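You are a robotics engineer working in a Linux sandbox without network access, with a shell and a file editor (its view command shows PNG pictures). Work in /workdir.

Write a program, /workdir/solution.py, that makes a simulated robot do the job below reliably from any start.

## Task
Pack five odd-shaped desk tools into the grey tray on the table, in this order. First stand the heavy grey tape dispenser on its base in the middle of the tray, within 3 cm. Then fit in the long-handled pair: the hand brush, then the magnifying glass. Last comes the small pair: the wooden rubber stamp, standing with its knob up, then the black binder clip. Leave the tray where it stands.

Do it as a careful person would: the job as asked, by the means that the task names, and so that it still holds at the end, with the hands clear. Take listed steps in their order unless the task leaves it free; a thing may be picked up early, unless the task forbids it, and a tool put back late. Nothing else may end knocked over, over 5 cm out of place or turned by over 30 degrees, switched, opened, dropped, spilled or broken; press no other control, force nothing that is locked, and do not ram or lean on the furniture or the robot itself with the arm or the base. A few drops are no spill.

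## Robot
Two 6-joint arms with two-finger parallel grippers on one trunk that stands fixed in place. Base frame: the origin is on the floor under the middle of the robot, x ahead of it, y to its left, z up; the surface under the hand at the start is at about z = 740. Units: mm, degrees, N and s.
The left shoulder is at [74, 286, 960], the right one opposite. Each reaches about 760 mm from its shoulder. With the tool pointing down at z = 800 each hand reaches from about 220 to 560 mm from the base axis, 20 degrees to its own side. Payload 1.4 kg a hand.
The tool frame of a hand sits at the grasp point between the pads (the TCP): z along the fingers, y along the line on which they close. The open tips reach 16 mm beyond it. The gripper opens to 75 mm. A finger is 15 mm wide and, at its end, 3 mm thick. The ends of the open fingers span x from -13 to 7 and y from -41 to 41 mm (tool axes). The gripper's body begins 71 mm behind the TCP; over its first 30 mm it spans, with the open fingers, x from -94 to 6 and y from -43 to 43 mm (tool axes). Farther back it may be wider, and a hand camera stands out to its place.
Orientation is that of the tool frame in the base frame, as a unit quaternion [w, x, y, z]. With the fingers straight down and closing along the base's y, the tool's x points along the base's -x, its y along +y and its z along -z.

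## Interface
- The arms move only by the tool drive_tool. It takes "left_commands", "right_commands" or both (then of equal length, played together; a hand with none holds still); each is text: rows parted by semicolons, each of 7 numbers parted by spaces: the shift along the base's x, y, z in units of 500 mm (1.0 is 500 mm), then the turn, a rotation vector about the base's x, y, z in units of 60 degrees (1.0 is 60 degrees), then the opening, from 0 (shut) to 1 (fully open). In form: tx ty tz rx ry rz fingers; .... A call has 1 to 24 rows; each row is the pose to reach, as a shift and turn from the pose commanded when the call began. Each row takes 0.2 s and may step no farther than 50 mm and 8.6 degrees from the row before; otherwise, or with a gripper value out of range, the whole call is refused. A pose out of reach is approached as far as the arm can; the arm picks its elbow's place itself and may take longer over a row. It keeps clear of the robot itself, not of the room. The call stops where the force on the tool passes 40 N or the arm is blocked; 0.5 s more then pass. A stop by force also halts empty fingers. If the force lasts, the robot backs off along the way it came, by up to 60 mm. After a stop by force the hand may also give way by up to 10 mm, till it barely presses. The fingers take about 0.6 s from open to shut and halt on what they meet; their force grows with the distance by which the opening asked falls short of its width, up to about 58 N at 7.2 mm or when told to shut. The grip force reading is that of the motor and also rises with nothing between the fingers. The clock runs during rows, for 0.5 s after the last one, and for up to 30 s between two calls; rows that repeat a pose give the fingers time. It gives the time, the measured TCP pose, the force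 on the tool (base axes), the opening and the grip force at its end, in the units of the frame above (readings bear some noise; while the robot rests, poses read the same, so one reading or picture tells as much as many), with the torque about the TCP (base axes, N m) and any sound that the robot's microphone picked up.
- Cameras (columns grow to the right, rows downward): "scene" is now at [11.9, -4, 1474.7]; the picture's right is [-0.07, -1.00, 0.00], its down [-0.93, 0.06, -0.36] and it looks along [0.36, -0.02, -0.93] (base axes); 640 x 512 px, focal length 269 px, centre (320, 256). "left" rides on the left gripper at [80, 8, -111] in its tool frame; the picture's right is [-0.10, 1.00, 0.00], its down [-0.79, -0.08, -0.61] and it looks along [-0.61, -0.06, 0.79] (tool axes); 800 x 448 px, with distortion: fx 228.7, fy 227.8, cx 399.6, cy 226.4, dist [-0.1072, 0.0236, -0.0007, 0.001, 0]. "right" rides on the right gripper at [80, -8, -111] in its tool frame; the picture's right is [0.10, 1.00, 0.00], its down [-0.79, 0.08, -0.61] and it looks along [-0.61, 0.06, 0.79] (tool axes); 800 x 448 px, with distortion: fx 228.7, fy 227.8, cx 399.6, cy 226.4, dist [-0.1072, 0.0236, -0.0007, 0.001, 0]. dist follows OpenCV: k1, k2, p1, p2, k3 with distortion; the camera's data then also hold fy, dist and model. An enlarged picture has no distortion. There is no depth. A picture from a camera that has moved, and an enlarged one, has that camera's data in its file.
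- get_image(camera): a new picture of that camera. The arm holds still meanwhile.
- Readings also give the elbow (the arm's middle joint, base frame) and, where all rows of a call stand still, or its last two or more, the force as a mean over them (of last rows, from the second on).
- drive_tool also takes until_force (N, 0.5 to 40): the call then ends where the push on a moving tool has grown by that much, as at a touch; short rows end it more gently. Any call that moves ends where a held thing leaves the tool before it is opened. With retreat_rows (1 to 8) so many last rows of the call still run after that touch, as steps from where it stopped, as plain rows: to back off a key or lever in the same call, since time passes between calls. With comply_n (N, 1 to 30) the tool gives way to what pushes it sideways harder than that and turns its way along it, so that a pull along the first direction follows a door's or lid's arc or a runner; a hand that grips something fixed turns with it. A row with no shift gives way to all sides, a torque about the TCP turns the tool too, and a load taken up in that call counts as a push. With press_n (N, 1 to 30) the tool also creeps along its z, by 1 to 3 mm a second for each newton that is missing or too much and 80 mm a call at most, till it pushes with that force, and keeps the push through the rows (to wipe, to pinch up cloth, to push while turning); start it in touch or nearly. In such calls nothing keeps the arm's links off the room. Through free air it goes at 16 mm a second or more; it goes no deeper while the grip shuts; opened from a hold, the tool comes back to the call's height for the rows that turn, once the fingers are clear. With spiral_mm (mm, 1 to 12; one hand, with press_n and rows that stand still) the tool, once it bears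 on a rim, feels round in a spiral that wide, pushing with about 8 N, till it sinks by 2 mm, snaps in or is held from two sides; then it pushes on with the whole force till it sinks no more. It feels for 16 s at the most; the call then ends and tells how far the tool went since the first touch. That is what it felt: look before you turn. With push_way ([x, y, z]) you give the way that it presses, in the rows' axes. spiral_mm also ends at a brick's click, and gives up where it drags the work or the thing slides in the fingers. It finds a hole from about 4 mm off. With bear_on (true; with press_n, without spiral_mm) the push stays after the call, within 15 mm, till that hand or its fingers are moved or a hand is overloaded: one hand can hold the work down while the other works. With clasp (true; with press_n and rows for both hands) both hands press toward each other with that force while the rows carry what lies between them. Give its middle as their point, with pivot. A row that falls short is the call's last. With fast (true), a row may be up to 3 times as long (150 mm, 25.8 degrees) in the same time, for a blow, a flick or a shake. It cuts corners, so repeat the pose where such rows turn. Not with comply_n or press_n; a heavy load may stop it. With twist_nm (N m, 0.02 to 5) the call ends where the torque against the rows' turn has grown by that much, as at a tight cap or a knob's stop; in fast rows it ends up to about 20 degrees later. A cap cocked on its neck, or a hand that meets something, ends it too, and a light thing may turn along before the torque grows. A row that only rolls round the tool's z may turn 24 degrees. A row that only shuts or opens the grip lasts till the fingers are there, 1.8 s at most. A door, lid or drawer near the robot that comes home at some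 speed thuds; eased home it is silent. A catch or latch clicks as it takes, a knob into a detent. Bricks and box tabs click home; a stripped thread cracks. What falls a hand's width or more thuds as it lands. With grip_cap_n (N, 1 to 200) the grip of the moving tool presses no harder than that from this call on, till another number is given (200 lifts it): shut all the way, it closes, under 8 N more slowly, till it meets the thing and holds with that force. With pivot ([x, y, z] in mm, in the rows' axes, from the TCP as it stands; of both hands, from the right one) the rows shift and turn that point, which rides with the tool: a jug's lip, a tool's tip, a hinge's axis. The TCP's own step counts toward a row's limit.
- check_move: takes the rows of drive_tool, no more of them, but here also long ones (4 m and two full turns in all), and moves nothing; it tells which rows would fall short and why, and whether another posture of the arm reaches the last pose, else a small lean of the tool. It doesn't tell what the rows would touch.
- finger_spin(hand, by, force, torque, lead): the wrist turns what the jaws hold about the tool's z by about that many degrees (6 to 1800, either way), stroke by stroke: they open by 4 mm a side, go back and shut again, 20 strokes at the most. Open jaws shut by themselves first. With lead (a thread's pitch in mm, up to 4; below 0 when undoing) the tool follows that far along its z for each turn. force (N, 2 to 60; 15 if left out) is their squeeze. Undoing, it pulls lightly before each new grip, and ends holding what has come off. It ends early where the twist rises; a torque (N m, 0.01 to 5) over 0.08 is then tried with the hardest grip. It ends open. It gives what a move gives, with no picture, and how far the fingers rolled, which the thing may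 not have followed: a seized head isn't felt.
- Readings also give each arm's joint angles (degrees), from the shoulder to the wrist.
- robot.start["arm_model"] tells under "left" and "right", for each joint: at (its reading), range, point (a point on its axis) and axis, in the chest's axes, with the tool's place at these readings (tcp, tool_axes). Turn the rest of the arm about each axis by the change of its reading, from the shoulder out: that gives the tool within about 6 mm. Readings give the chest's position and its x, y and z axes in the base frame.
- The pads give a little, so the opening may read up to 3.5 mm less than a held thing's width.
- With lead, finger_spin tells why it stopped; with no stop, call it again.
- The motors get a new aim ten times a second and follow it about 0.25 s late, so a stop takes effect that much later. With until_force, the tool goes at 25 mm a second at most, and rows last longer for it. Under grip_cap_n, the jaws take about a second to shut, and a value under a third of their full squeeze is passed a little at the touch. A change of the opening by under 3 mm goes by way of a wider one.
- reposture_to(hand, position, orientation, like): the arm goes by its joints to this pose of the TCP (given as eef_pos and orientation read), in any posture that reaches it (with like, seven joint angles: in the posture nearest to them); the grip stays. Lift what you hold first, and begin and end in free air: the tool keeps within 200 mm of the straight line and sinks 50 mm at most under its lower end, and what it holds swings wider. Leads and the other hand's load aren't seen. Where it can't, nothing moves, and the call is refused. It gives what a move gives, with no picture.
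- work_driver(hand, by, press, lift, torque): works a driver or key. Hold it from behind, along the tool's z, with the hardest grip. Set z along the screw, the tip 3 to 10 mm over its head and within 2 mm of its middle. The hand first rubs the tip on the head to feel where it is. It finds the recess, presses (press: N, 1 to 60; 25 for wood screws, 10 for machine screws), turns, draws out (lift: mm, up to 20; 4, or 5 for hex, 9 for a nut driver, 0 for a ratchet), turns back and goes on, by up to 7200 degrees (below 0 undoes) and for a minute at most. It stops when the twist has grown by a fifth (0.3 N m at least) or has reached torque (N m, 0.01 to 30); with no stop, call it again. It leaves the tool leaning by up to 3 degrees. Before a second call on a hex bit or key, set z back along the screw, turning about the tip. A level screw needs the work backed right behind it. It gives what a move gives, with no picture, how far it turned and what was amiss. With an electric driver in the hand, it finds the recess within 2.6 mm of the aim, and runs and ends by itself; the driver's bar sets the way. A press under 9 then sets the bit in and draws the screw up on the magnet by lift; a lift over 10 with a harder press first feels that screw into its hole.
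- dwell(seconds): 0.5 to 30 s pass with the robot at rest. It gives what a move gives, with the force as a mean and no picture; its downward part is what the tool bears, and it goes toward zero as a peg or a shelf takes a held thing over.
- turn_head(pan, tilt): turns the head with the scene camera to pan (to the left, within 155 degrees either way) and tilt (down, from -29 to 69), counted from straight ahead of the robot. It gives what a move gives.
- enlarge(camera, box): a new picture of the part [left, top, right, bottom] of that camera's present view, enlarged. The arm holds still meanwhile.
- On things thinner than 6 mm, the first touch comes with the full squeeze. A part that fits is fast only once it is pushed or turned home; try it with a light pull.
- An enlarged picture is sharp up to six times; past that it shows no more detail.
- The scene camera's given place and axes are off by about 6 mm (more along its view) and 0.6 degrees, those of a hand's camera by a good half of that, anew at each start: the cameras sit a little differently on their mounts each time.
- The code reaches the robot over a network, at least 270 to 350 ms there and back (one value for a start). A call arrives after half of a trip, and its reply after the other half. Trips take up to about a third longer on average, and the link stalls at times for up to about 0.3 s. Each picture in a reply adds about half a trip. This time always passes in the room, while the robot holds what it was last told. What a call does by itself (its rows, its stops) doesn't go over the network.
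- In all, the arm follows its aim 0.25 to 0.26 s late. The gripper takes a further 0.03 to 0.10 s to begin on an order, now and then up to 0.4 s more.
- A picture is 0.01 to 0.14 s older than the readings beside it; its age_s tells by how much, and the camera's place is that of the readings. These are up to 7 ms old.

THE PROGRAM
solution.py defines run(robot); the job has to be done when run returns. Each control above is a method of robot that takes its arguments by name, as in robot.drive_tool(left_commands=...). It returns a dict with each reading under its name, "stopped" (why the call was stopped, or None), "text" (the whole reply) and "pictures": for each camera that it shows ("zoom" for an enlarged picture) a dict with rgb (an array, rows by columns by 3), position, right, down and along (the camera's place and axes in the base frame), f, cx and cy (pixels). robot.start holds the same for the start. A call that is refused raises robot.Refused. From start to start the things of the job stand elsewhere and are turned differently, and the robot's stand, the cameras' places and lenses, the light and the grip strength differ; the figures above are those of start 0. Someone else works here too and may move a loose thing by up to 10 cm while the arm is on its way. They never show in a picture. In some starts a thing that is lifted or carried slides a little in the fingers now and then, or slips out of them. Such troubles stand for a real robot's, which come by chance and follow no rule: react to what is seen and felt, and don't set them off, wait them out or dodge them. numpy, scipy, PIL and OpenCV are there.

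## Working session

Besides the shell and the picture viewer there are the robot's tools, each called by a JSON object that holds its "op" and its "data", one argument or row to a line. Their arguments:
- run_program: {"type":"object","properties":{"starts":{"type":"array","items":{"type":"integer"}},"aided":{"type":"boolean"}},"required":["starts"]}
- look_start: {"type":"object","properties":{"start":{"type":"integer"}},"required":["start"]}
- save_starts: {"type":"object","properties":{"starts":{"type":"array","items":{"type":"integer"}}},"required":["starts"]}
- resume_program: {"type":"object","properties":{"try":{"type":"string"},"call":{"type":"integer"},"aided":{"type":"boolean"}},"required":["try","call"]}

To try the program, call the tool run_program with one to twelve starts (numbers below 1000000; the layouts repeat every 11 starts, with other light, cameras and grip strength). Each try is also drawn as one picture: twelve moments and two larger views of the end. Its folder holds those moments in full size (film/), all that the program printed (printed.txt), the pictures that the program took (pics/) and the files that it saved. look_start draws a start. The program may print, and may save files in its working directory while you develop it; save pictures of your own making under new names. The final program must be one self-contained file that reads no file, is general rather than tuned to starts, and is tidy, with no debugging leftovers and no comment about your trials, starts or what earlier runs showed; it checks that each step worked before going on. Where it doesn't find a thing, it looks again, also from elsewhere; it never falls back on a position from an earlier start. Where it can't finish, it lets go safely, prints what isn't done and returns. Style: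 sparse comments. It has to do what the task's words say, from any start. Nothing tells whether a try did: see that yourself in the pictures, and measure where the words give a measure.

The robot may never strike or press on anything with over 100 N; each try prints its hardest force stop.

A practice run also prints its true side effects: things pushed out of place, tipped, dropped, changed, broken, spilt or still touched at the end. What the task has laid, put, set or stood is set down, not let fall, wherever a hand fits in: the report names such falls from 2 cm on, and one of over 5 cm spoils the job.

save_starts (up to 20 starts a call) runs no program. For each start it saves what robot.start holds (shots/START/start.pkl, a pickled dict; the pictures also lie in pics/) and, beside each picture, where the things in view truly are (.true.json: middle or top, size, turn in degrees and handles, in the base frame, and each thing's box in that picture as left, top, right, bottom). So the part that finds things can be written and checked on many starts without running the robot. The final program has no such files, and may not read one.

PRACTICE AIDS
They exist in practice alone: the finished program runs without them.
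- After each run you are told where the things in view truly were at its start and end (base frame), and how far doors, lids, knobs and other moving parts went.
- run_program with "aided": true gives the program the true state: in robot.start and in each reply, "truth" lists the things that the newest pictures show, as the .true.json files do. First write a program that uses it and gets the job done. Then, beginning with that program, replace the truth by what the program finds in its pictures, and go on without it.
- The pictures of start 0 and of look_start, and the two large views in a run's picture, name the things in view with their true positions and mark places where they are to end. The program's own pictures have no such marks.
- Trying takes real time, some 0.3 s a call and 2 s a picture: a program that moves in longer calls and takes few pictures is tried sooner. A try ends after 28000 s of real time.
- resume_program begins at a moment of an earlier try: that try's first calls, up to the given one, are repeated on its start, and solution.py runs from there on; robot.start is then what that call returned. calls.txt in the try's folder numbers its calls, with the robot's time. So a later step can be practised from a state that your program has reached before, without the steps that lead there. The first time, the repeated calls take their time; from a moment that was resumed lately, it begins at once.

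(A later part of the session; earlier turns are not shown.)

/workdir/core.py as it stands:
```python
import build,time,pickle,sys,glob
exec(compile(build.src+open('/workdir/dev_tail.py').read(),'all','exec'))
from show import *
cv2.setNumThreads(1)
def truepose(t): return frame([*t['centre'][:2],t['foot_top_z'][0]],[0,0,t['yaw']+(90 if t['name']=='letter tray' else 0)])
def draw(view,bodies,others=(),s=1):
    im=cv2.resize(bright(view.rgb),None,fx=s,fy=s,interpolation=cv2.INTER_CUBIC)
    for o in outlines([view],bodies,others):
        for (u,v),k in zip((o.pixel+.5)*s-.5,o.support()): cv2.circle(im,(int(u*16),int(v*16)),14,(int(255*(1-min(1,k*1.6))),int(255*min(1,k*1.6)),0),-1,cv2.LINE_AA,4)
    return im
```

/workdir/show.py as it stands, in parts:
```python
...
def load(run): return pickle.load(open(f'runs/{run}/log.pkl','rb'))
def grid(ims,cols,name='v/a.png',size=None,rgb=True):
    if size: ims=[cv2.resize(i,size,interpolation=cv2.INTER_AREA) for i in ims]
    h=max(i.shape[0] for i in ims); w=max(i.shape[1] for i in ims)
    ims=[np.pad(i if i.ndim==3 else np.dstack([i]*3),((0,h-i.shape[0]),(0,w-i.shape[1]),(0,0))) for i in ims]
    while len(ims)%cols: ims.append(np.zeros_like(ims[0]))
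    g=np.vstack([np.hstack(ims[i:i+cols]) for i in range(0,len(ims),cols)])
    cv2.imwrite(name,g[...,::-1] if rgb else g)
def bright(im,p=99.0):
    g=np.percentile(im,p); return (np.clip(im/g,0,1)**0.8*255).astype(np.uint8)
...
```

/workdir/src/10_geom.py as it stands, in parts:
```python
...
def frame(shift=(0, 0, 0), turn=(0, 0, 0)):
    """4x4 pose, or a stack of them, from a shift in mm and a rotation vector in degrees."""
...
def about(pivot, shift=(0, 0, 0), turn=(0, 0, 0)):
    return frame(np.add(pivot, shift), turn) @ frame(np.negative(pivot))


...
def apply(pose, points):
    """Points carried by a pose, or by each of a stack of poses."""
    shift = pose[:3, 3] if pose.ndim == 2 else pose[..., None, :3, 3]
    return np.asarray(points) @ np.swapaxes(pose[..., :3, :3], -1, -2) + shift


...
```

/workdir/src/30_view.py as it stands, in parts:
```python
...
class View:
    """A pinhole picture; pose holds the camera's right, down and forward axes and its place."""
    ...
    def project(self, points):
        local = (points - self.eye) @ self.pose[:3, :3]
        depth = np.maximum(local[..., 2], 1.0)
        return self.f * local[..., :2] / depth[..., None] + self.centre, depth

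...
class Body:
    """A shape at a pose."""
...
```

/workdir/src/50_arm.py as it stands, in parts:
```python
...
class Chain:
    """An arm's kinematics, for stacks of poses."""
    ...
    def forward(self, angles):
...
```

{"op": "resume_program", "data": {
  "try": "009_start4",
  "call": 29
}}

```text
start 4: the program ran to its end; ended at 71 s after 8 calls; force stops 0; side effects: tape dispenser is still touched; storage box is still touched; picture: runs/012_start4/film.png
truly, at the start (base frame, mm): tape dispenser middle [516.0, -362.0, 776.0], turned -90.0 degrees; letter tray top [410.0, 17.0, 744.0], turned -90.0 degrees; hand brush middle [388.0, 195.0, 779.0], turned 0.0 degrees; magnifying glass middle [466.0, 372.0, 749.0], turned 153.0 degrees; rubber stamp middle [348.0, -391.0, 779.0], turned 38.0 degrees; binder clip middle [400.0, -166.0, 748.0], turned 112.0 degrees; letter tray middle [410.0, 17.0, 772.0], turned -90.0 degrees
truly, at the end (base frame, mm): tape dispenser middle [516.0, -362.0, 776.0], turned -90.0 degrees; letter tray top [410.0, 17.0, 744.0], turned -90.0 degrees; hand brush middle [388.0, 195.0, 779.0], turned 0.0 degrees; magnifying glass middle [466.0, 372.0, 749.0], turned 153.0 degrees; rubber stamp middle [348.0, -391.0, 779.0], turned 38.0 degrees; binder clip middle [400.0, -166.0, 748.0], turned 112.0 degrees; storage box middle [686.0, -298.0, 823.0], turned -90.0 degrees; letter tray middle [410.0, 17.0, 772.0], turned -90.0 degrees; right box latch middle [687.0, -483.0, 876.0], turned to 120.0 degrees (shut 0.0, open 120.0); pink notebook cover middle [654.0, 137.0, 785.0], turned to -0.0 degrees (shut 0.0, open 185.0); pink notebook middle [654.0, 139.0, 771.0], turned 4.0 degrees; box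 lid middle [738.0, -571.0, 760.0], turned 3.0 degrees; left box latch middle [686.0, -113.0, 876.0], turned to 120.0 degrees (shut 0.0, open 120.0); lilac notebook cover middle [700.0, -51.0, 778.0], turned to -0.0 degrees (shut 0.0, open 185.0); lilac notebook middle [702.0, -50.0, 764.0], turned -111.0 degrees; flowered notebook cover middle [780.0, 225.0, 767.0], turned to -0.0 degrees (shut 0.0, open 185.0)
truly, parts that move: right box latch turns from 0 (shut) to 120 (open) degrees: 120 at the start, 120 to 120 on the way, 120 at the end; left box latch turns from 0 (shut) to 120 (open) degrees: 120 at the start, 120 to 120 on the way, 120 at the end; lilac notebook cover turns from 0 (shut) to 185 (open) degrees: -0 at the start, -0 to -0 on the way, -0 at the end; four-sticker case lid turns from 0 (shut) to 175 (open) degrees: -0 at the start, -0 to -0 on the way, -0 at the end; pink notebook cover turns from 0 (shut) to 185 (open) degrees: -0 at the start, -0 to -0 on the way, -0 at the end; flowered notebook cover turns from 0 (shut) to 185 (open) degrees: -0 at the start, -0 to -0 on the way, -0 at the end
{'right_eef_pos': [515.6, -370.9, 766.5], 'right_orientation': [0.018, -0.677, 0.735, -0.023], 'right_ft_force': [-1.0, -0.6, 5.5], 'right_mean force': [-0.83, -0.11, 5.22], 'right_wrist_torque': [0.0, -0.32, 0.04], 'right_gripper_width': 65.2, 'right_gripper_force': 0.9, 'right_joint angles': [-3.2, 50.8, 0.0, 81.5, 44.4, 90.3, -88.6], 'right_elbow': [283.9, -312.9, 1127.1]}
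[458.3, 119.4, 922.4] [-0.041, -0.124, 0.947, -0.294]
213.47547903402636 129.93094693500385
```

```bash
cd /workdir && ls runs/012_start4/pics/*.png | tail -5; python - <<'E'
import cv2,glob
from show import *
fs=sorted(glob.glob('runs/012_start4/pics/*.png'))[-4:]
grid([bright(cv2.imread(f)) for f in fs],2,rgb=False)
E
```

```text
runs/012_start4/pics/041_zoom.png
runs/012_start4/pics/042_zoom.png
runs/012_start4/pics/047_left.png
runs/012_start4/pics/048_zoom.png
```

View /workdir/v/a.png

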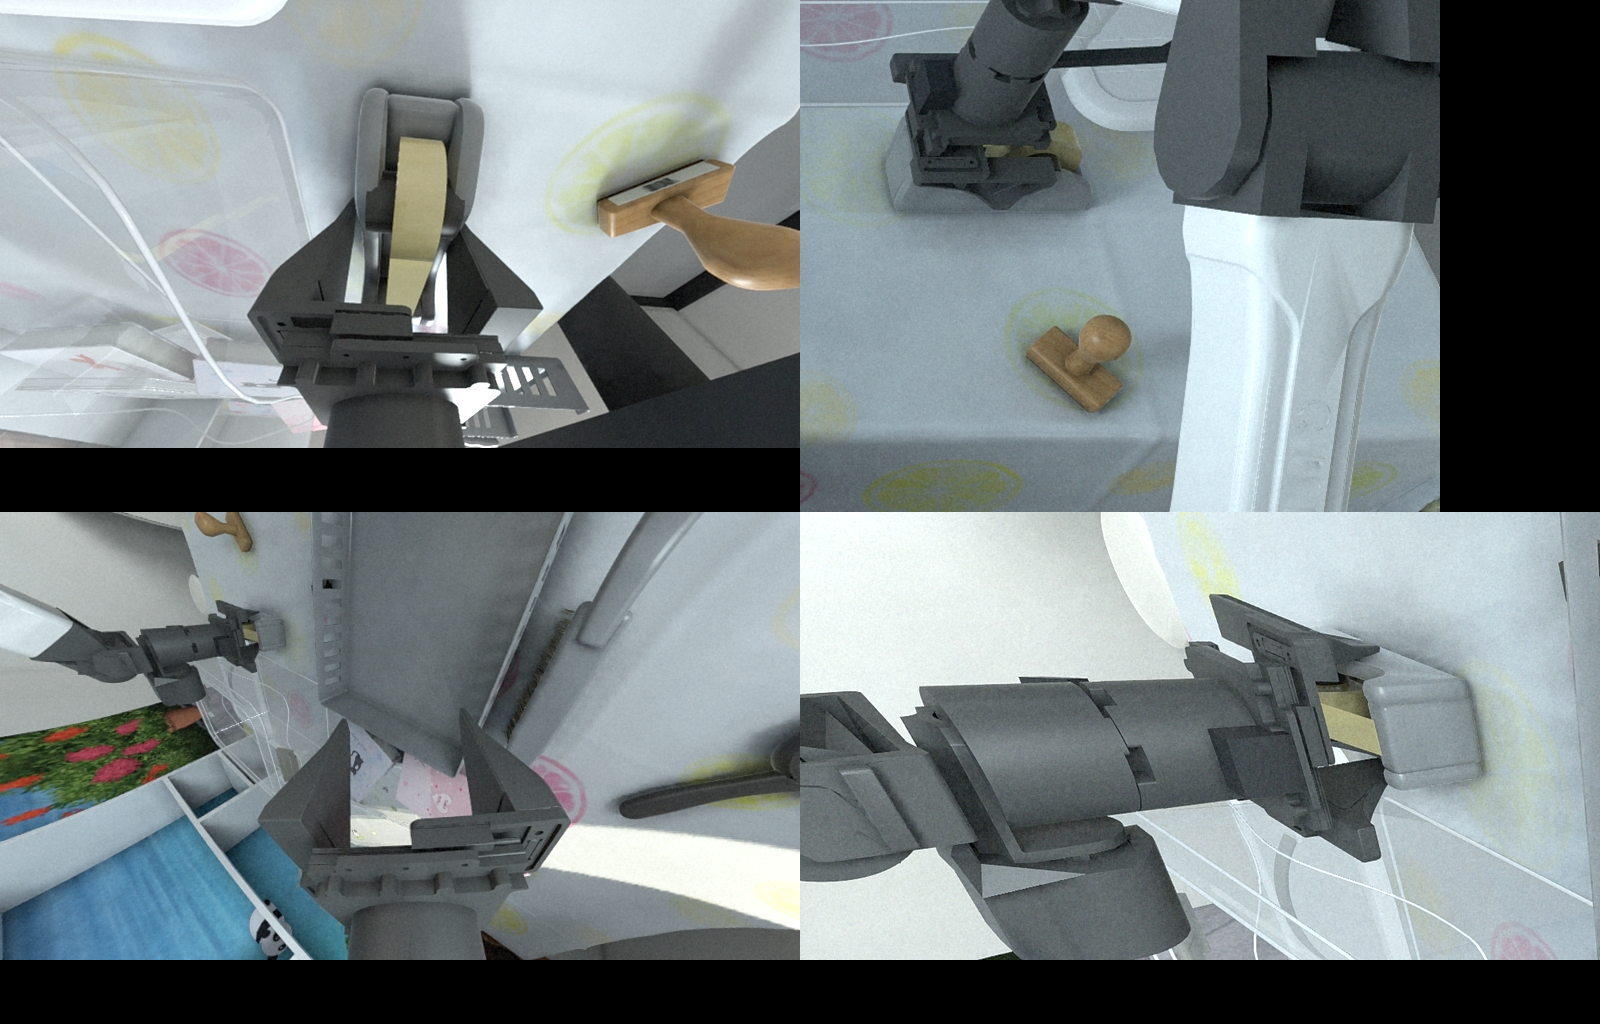

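```bash
cd /workdir && cat > f3.py <<'E'
from f1 import *
import json
st=pickle.load(open('shots/4/start.pkl','rb'))
chest=frame(st['chest position']); chest[:3,:3]=np.transpose(st['chest axes']); ch=Chain(st['arm_model']['right'],chest)
q=np.array([-3.2,50.8,81.5,44.4,90.3,-88.6]); M=np.eye(4); pts=[];ax=[]
for a,p,t in zip(ch.axes,ch.points,q-ch.at):
    pts.append(apply(M,p)); ax.append(M[:3,:3]@a); M=M@about(p,turn=t*a)
tool=M@ch.tool
q0=q.copy(); q0[5]=0; t0=ch.forward(q0[None])[0][0]
for p,a in zip(pts,ax): print(apply(inv(t0),p),np.round(t0[:3,:3].T@a,2))
print(tool,t0)
def V(f):
    p={k:np.array(v) if isinstance(v,list) else v for k,v in json.load(open(f+'.json')).items()}; p['rgb']=cv2.imread(f+'.png')[...,::-1]; return View.of(p)
views=[V('runs/012_start4/pics/048_zoom'),V('runs/012_start4/pics/042_zoom')]
jaw=frame((0,65.2/2,0)); fing=[Body(FINGER,tool@jaw),Body(FINGER,tool@np.diag([1,-1,1,1])@jaw)]
ims=[]
for v,sh in zip(views,eval(sys.argv[1])):
    v.centre=v.centre+sh
    im=bright(v.rgb).copy()
    def line(P,c,closed=True): cv2.polylines(im,[np.int32(v.project(np.array(P))[0])],closed,c,1,cv2.LINE_AA)
    for b in fing:
        for r in apply(b.pose,FINGER.corners[:24]).reshape(-1,4,3): line(r,(0,255,0))
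    for p in pts[3:]: cv2.circle(im,tuple(np.int32(v.project(p)[0])),4,(255,0,255),-1)
    for rings in eval(sys.argv[2]):
        R=apply(t0,rings.reshape(-1,3)).reshape(rings.shape)
        for r in R: line(r,(255,0,0))
        for r in R.transpose(1,0,2)[::max(1,R.shape[1]//4)]: line(r,(255,0,0),False)
    ims.append(im)
grid(ims,2)
E
OMP_NUM_THREADS=1 python f3.py "[(0,0),(0,0)]" "[turned([(-220,29),(-101,29)],2,(-44,0,0))]"
```

```text
[ 406.4   -0.1 -178.9] [-0.1 -0.  -1. ]
[ 384.1   -0.3 -218.6] [ 0.  1. -0.]
[ 170.2   -1.2 -373.3] [ 0.  1. -0.]
[ -44.    -0.4 -240.3] [ 0.  1. -0.]
[ -83.5   -0.1 -166.3] [ 1. -0.  0.]
[ -44.1   -0.  -130.9] [ 0. -0.  1.]
[[  -0.1   -1.     0.1  515.7]
 [  -1.     0.1   -0.  -370.6]
 [   0.    -0.1   -1.   766.7]
 [   0.     0.     0.     1. ]] [[  -1.     0.1    0.1  475.4]
 [   0.1    1.    -0.  -324.2]
 [  -0.1   -0.    -1.   763.9]
 [   0.     0.     0.     1. ]]
```

View /workdir/v/a.png

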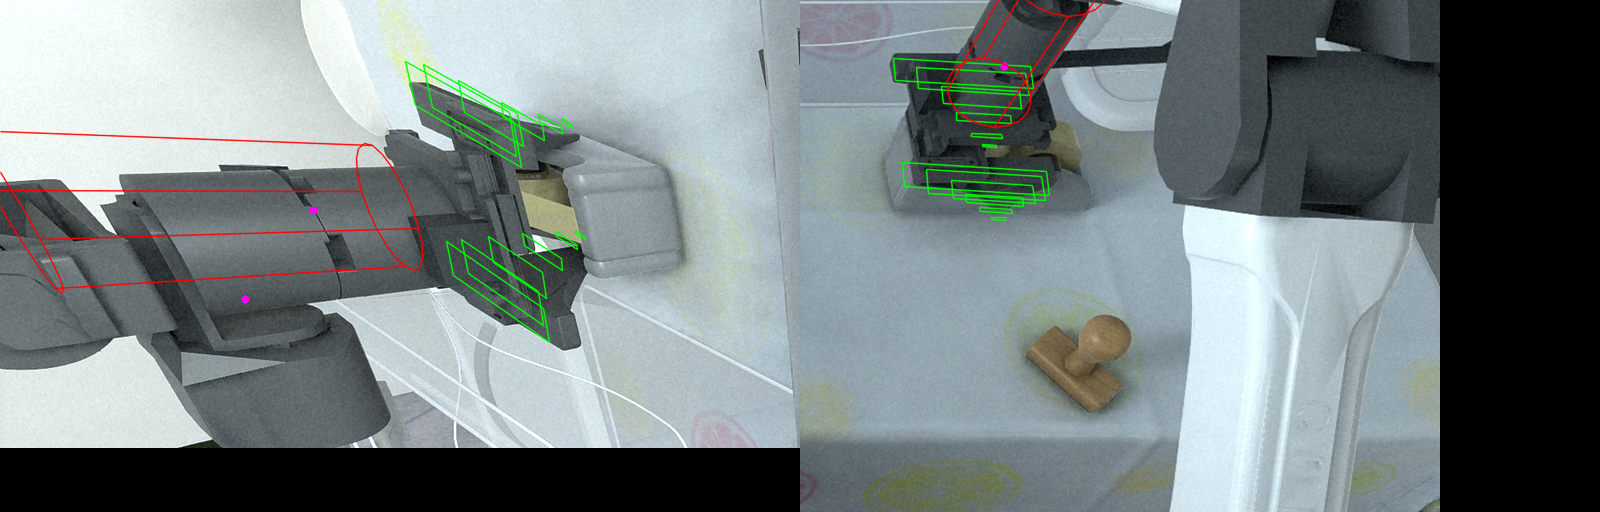

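```bash
cd /workdir
for s in 2 5; do echo == $s; grep -e plan -e grip -e STOP -e SOUND -e held -e 'at grasp' runs/009_start$s/log.txt | cut -c1-190; done; grep -A12 STOP runs/009_start5/log.txt | grep find | cut -c1-130
```

```text
== 2
[16 7s] plan tape dispenser right 0.04 (c0.0 p[ 428.2 -381.4  761.9] yaw-90 lean1 roll-1 open75 tilt0) (c0.0 p[384.   -6.6 766. ] yaw90 lean0 roll0 open75 tilt0) [  6. -15.   4.] 90.19
[25 54s] at grasp [ 0.7 -0.1 -0.6] [-0.1  0.2  0.1]
[26 56s] grip 58.00 56.60
[33 70s] held [-1.8  0.4 -1.3  0.6 -1.4  0.4] 0.61
[38 77s] held [ 1.2 -0.2  0.2  0.3  1.7 -0.2] 0.60
[50 94s] plan hand brush left 9.62 (c0.0 p[374.8 190.2 797.9] yaw-1 lean0 roll-0 open50 tilt0) (c9.6 p[292.9  -9.7 802. ] yaw-125 lean0 roll0 open50 tilt0) [-72.   3.   4.] -124.81
[62 115s] at grasp [0.6 0.3 0.4] [-0.1 -0.1  0. ]
[63 116s] grip 35.70 32.40
[67 125s] held [ 1.8  0.2 -6.8  0.5  0.3  0.2] 0.42
[71 131s] held [ 2.6  0.8  0.1  0.8 -0.2 -1. ] 0.36
[93 153s] plan magnifying glass left 0.77 (c0.2 p[358.1 308.8 758.3] yaw-25 lean10 roll0 open34 tilt0) (c0.8 p[477.    4.4 762. ] yaw-90 lean10 roll0 open34 tilt0) [99.  0.  4.] 90.19
[100 192s] at grasp [ 0.2 -0.2 -0.3] [ 0.1 -0.1 -0.1]
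[101 193s] grip 16.30 16.10
[106 202s] held [ 1.   0.1  2.5 -2.2 -1.4  0.5] 0.49
[113 210s] held [ 1.1 -0.3 -0.6 -1.4 -0.1 -0.2] 0.44
[132 230s] plan rubber stamp right 0.18 (c0.0 p[ 346.3 -280.   803. ] yaw-25 lean1 roll-0 open49 tilt0) (c0.2 p[271.7  65.6 807. ] yaw165 lean0 roll0 open49 tilt0) [-108.   60.    4.] -134.8
[139 270s] at grasp [-0.3 -0.1 -0.2] [ 0.3  0.  -0. ]
[140 272s] grip 29.60 30.58
[146 285s] held [-1.8  0.4  2.3  0.8 -1.7  1.6] 0.42
[150 290s] held [-0.3  0.1  0.7 -0.2  0.5  1. ] 0.39
[164 312s] plan binder clip right 8.57 (c1.5 p[ 293.9 -201.   758.5] yaw41 lean20 roll-0 open50 tilt0) (c8.6 p[302.8 -73.2 762.5] yaw-30 lean20 roll0 open44 tilt0) [-57. -90.   4.] -119.81
[171 330s] at grasp [0.7 0.3 0.7] [ 0.2 -0.1 -0.3]
[172 332s] grip 31.00 31.60
[175 338s] held [-0.   0.5  1.4  0.   0.4 -0.2] 0.47
[180 345s] held [-3.   0.  -2.2 -0.8 -2.6  1. ] 0.09
== 5
[16 6s] plan tape dispenser right 5.30 (c5.1 p[ 458.6 -366.3  761.5] yaw-89 lean10 roll-0 open65 tilt8) (c5.3 p[353.2   1.7 765.7] yaw90 lean10 roll0 open75 tilt0) [  6. -15.   4.] 90.40
[32 59s] at grasp [-1.4  3.1 -2.7] [-0.5 -0.1  0.2]
[33 61s] grip 57.90 56.60
[40 75s] held [ 1.5  0.5 -2.3 -0.4  0.   0.2] 0.50
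[45 81s] held [ 0.1 -0.1 -0.   0.1  0.2 -0.1] 0.52
[61 103s] plan hand brush left 8.24 (c2.2 p[284.5 175.9 801.9] yaw-1 lean0 roll0 open39 tilt0) (c8.2 p[325.6 107.8 806. ] yaw-5 lean0 roll0 open39 tilt0) [21. 90.  4.] -4.60
[68 118s] at grasp [1.3 0.  0. ] [ 0.2  0.  -0.1]
[69 120s] grip 21.70 21.34
[73 125s] held [ 2.   1.   1.9  1.  -3.  -0.5] 0.59
[77 131s] held [ 0.9 -0.4  0.1  1.2 -1.1  0.4] 0.59
[89 148s] plan magnifying glass left 0.43 (c0.0 p[344.5 426.7 758.5] yaw3 lean1 roll-0 open34 tilt0) (c0.4 p[231.1  15.2 762.1] yaw-75 lean0 roll0 open34 tilt0) [-114.   -6.    4.] -74.60
[96 164s] at grasp [-0.5  0.8  0.5] [-0.3  0.  -0. ]
[97 166s] grip 16.40 16.10
[98 169s] STOPPED stopped in row 8 (left hand): the held thing left the tool; the commanded pose is now the measured one
[105 174s] plan magnifying glass left 0.43 (c0.0 p[332.4 422.8 758.7] yaw4 lean0 roll0 open34 tilt0) (c0.4 p[231.1  15.2 762.1] yaw-75 lean0 roll0 open34 tilt0) [-114.   -6.    4.] -74.60
[113 197s] at grasp [ 0.1  0.8 -0.7] [0.1 0.2 0.2]
[114 198s] grip 16.40 16.10
[118 206s] held [-0.7  0.1 -0.2 -0.1  1.4  0.2] 0.63
[123 213s] held [ 0.4  0.1 -0.2  0.3  0.3  0. ] 0.62
[136 232s] plan rubber stamp right 0.63 (c0.2 p[ 298.6 -335.8  802.6] yaw-33 lean10 roll-0 open49 tilt0) (c0.6 p[417.4 -46.4 806.6] yaw30 lean10 roll0 open49 tilt0) [ 72. -60.   4.] 90.40
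[145 251s] at grasp [1.3 0.1 0.5] [ 0.   0.2 -0. ]
[146 252s] grip 29.80 30.58
[150 259s] held [ 1.   0.3  0.2 -0.7 -1.7 -0.6] 0.48
[154 265s] held [ 0.3  0.  -0.6  0.5  0.2  0.5] 0.39
[168 284s] plan binder clip right 1.53 (c0.3 p[ 371.1 -235.2  758. ] yaw79 lean10 roll-0 open50 tilt0) (c1.5 p[414.3  26.8 762.1] yaw0 lean10 roll0 open50 tilt0) [87. 12.  4.] -89.60
[181 309s] at grasp [-1.  -1.6 -5.7] [0.2 0.5 0.1]
[182 310s] grip 31.00 31.60
[187 319s] held [ 2.6  0.3 -1.2 -0.5  1.  -0.4] 0.37
[195 329s] held [ 1.7  0.1 -2.1  0.3 -1.5  0.5] 0.44
[103 174s] find tape dispenser 0.83 [  2.9 -14.6   4.3] yaw 89 tilt 1 | true [  3. -14.  40.] yaw 89 tilt 0
[104 174s] find hand brush 0.61 [25.7 90.7  4.1] yaw -5 tilt 0 | true [25. 90. 43.] yaw -5 tilt 0
[105 174s] find magnifying glass 0.86 [ -4.  409.    0.6] yaw 3 tilt 0 | true [ -4. 408.   9.] yaw 3 tilt 0
[105 174s] find rubber stamp 0.81 [ -49.  -351.2    0. ] yaw 26 tilt 0 | true [ -49. -350.   39.] yaw -154 tilt 0
[105 174s] find binder clip 0.78 [  25.9 -230.3   -0. ] yaw -11 tilt 0 | true [  26. -229.    8.] yaw -11 tilt 0
```

```bash
cd /workdir && ls runs/009_start5/o1[67]*.jpg runs/009_start2/o1[678]*.jpg; python - <<'E'
import cv2,glob
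from show import *
fs=sorted(glob.glob('runs/009_start2/o*.jpg'))[-3:]+sorted(glob.glob('runs/009_start5/o*.jpg'))[-3:]
grid([cv2.resize(cv2.imread(f)[60:340,250:560],None,fx=1.7,fy=1.7,interpolation=cv2.INTER_CUBIC) for f in fs],3,rgb=False)
E
sed -n '/^\[175 /,$p' runs/009_start2/log.txt | grep -e down -e observe | cut -c1-120
```

```text
runs/009_start2/o166.jpg
runs/009_start2/o169.jpg
runs/009_start2/o175.jpg
runs/009_start2/o180.jpg
runs/009_start5/o170.jpg
runs/009_start5/o173.jpg
[175 338s] observe right [-2.8  6.  -3.4  1.1 -2.3  0.4] 0.40 {'tape ': ((0.47), 1106), 'hand ': ((0.23), 709), 'magni':
[180 345s] observe right [-0.2 -0.3  1.4  0.5  0.3 -0.1] 0.40 {'tape ': ((0.44), 638), 'hand ': ((0.24), 673), 'magni': 
[186 352s] down 18.04 4.80
[187 353s] down 13.55 4.40
[188 354s] down 13.55 0.00
[189 356s] down 13.55 0.00
[190 357s] down 13.65 -0.10
[191 358s] down 13.65 0.00
[192 359s] down 13.65 0.00
```

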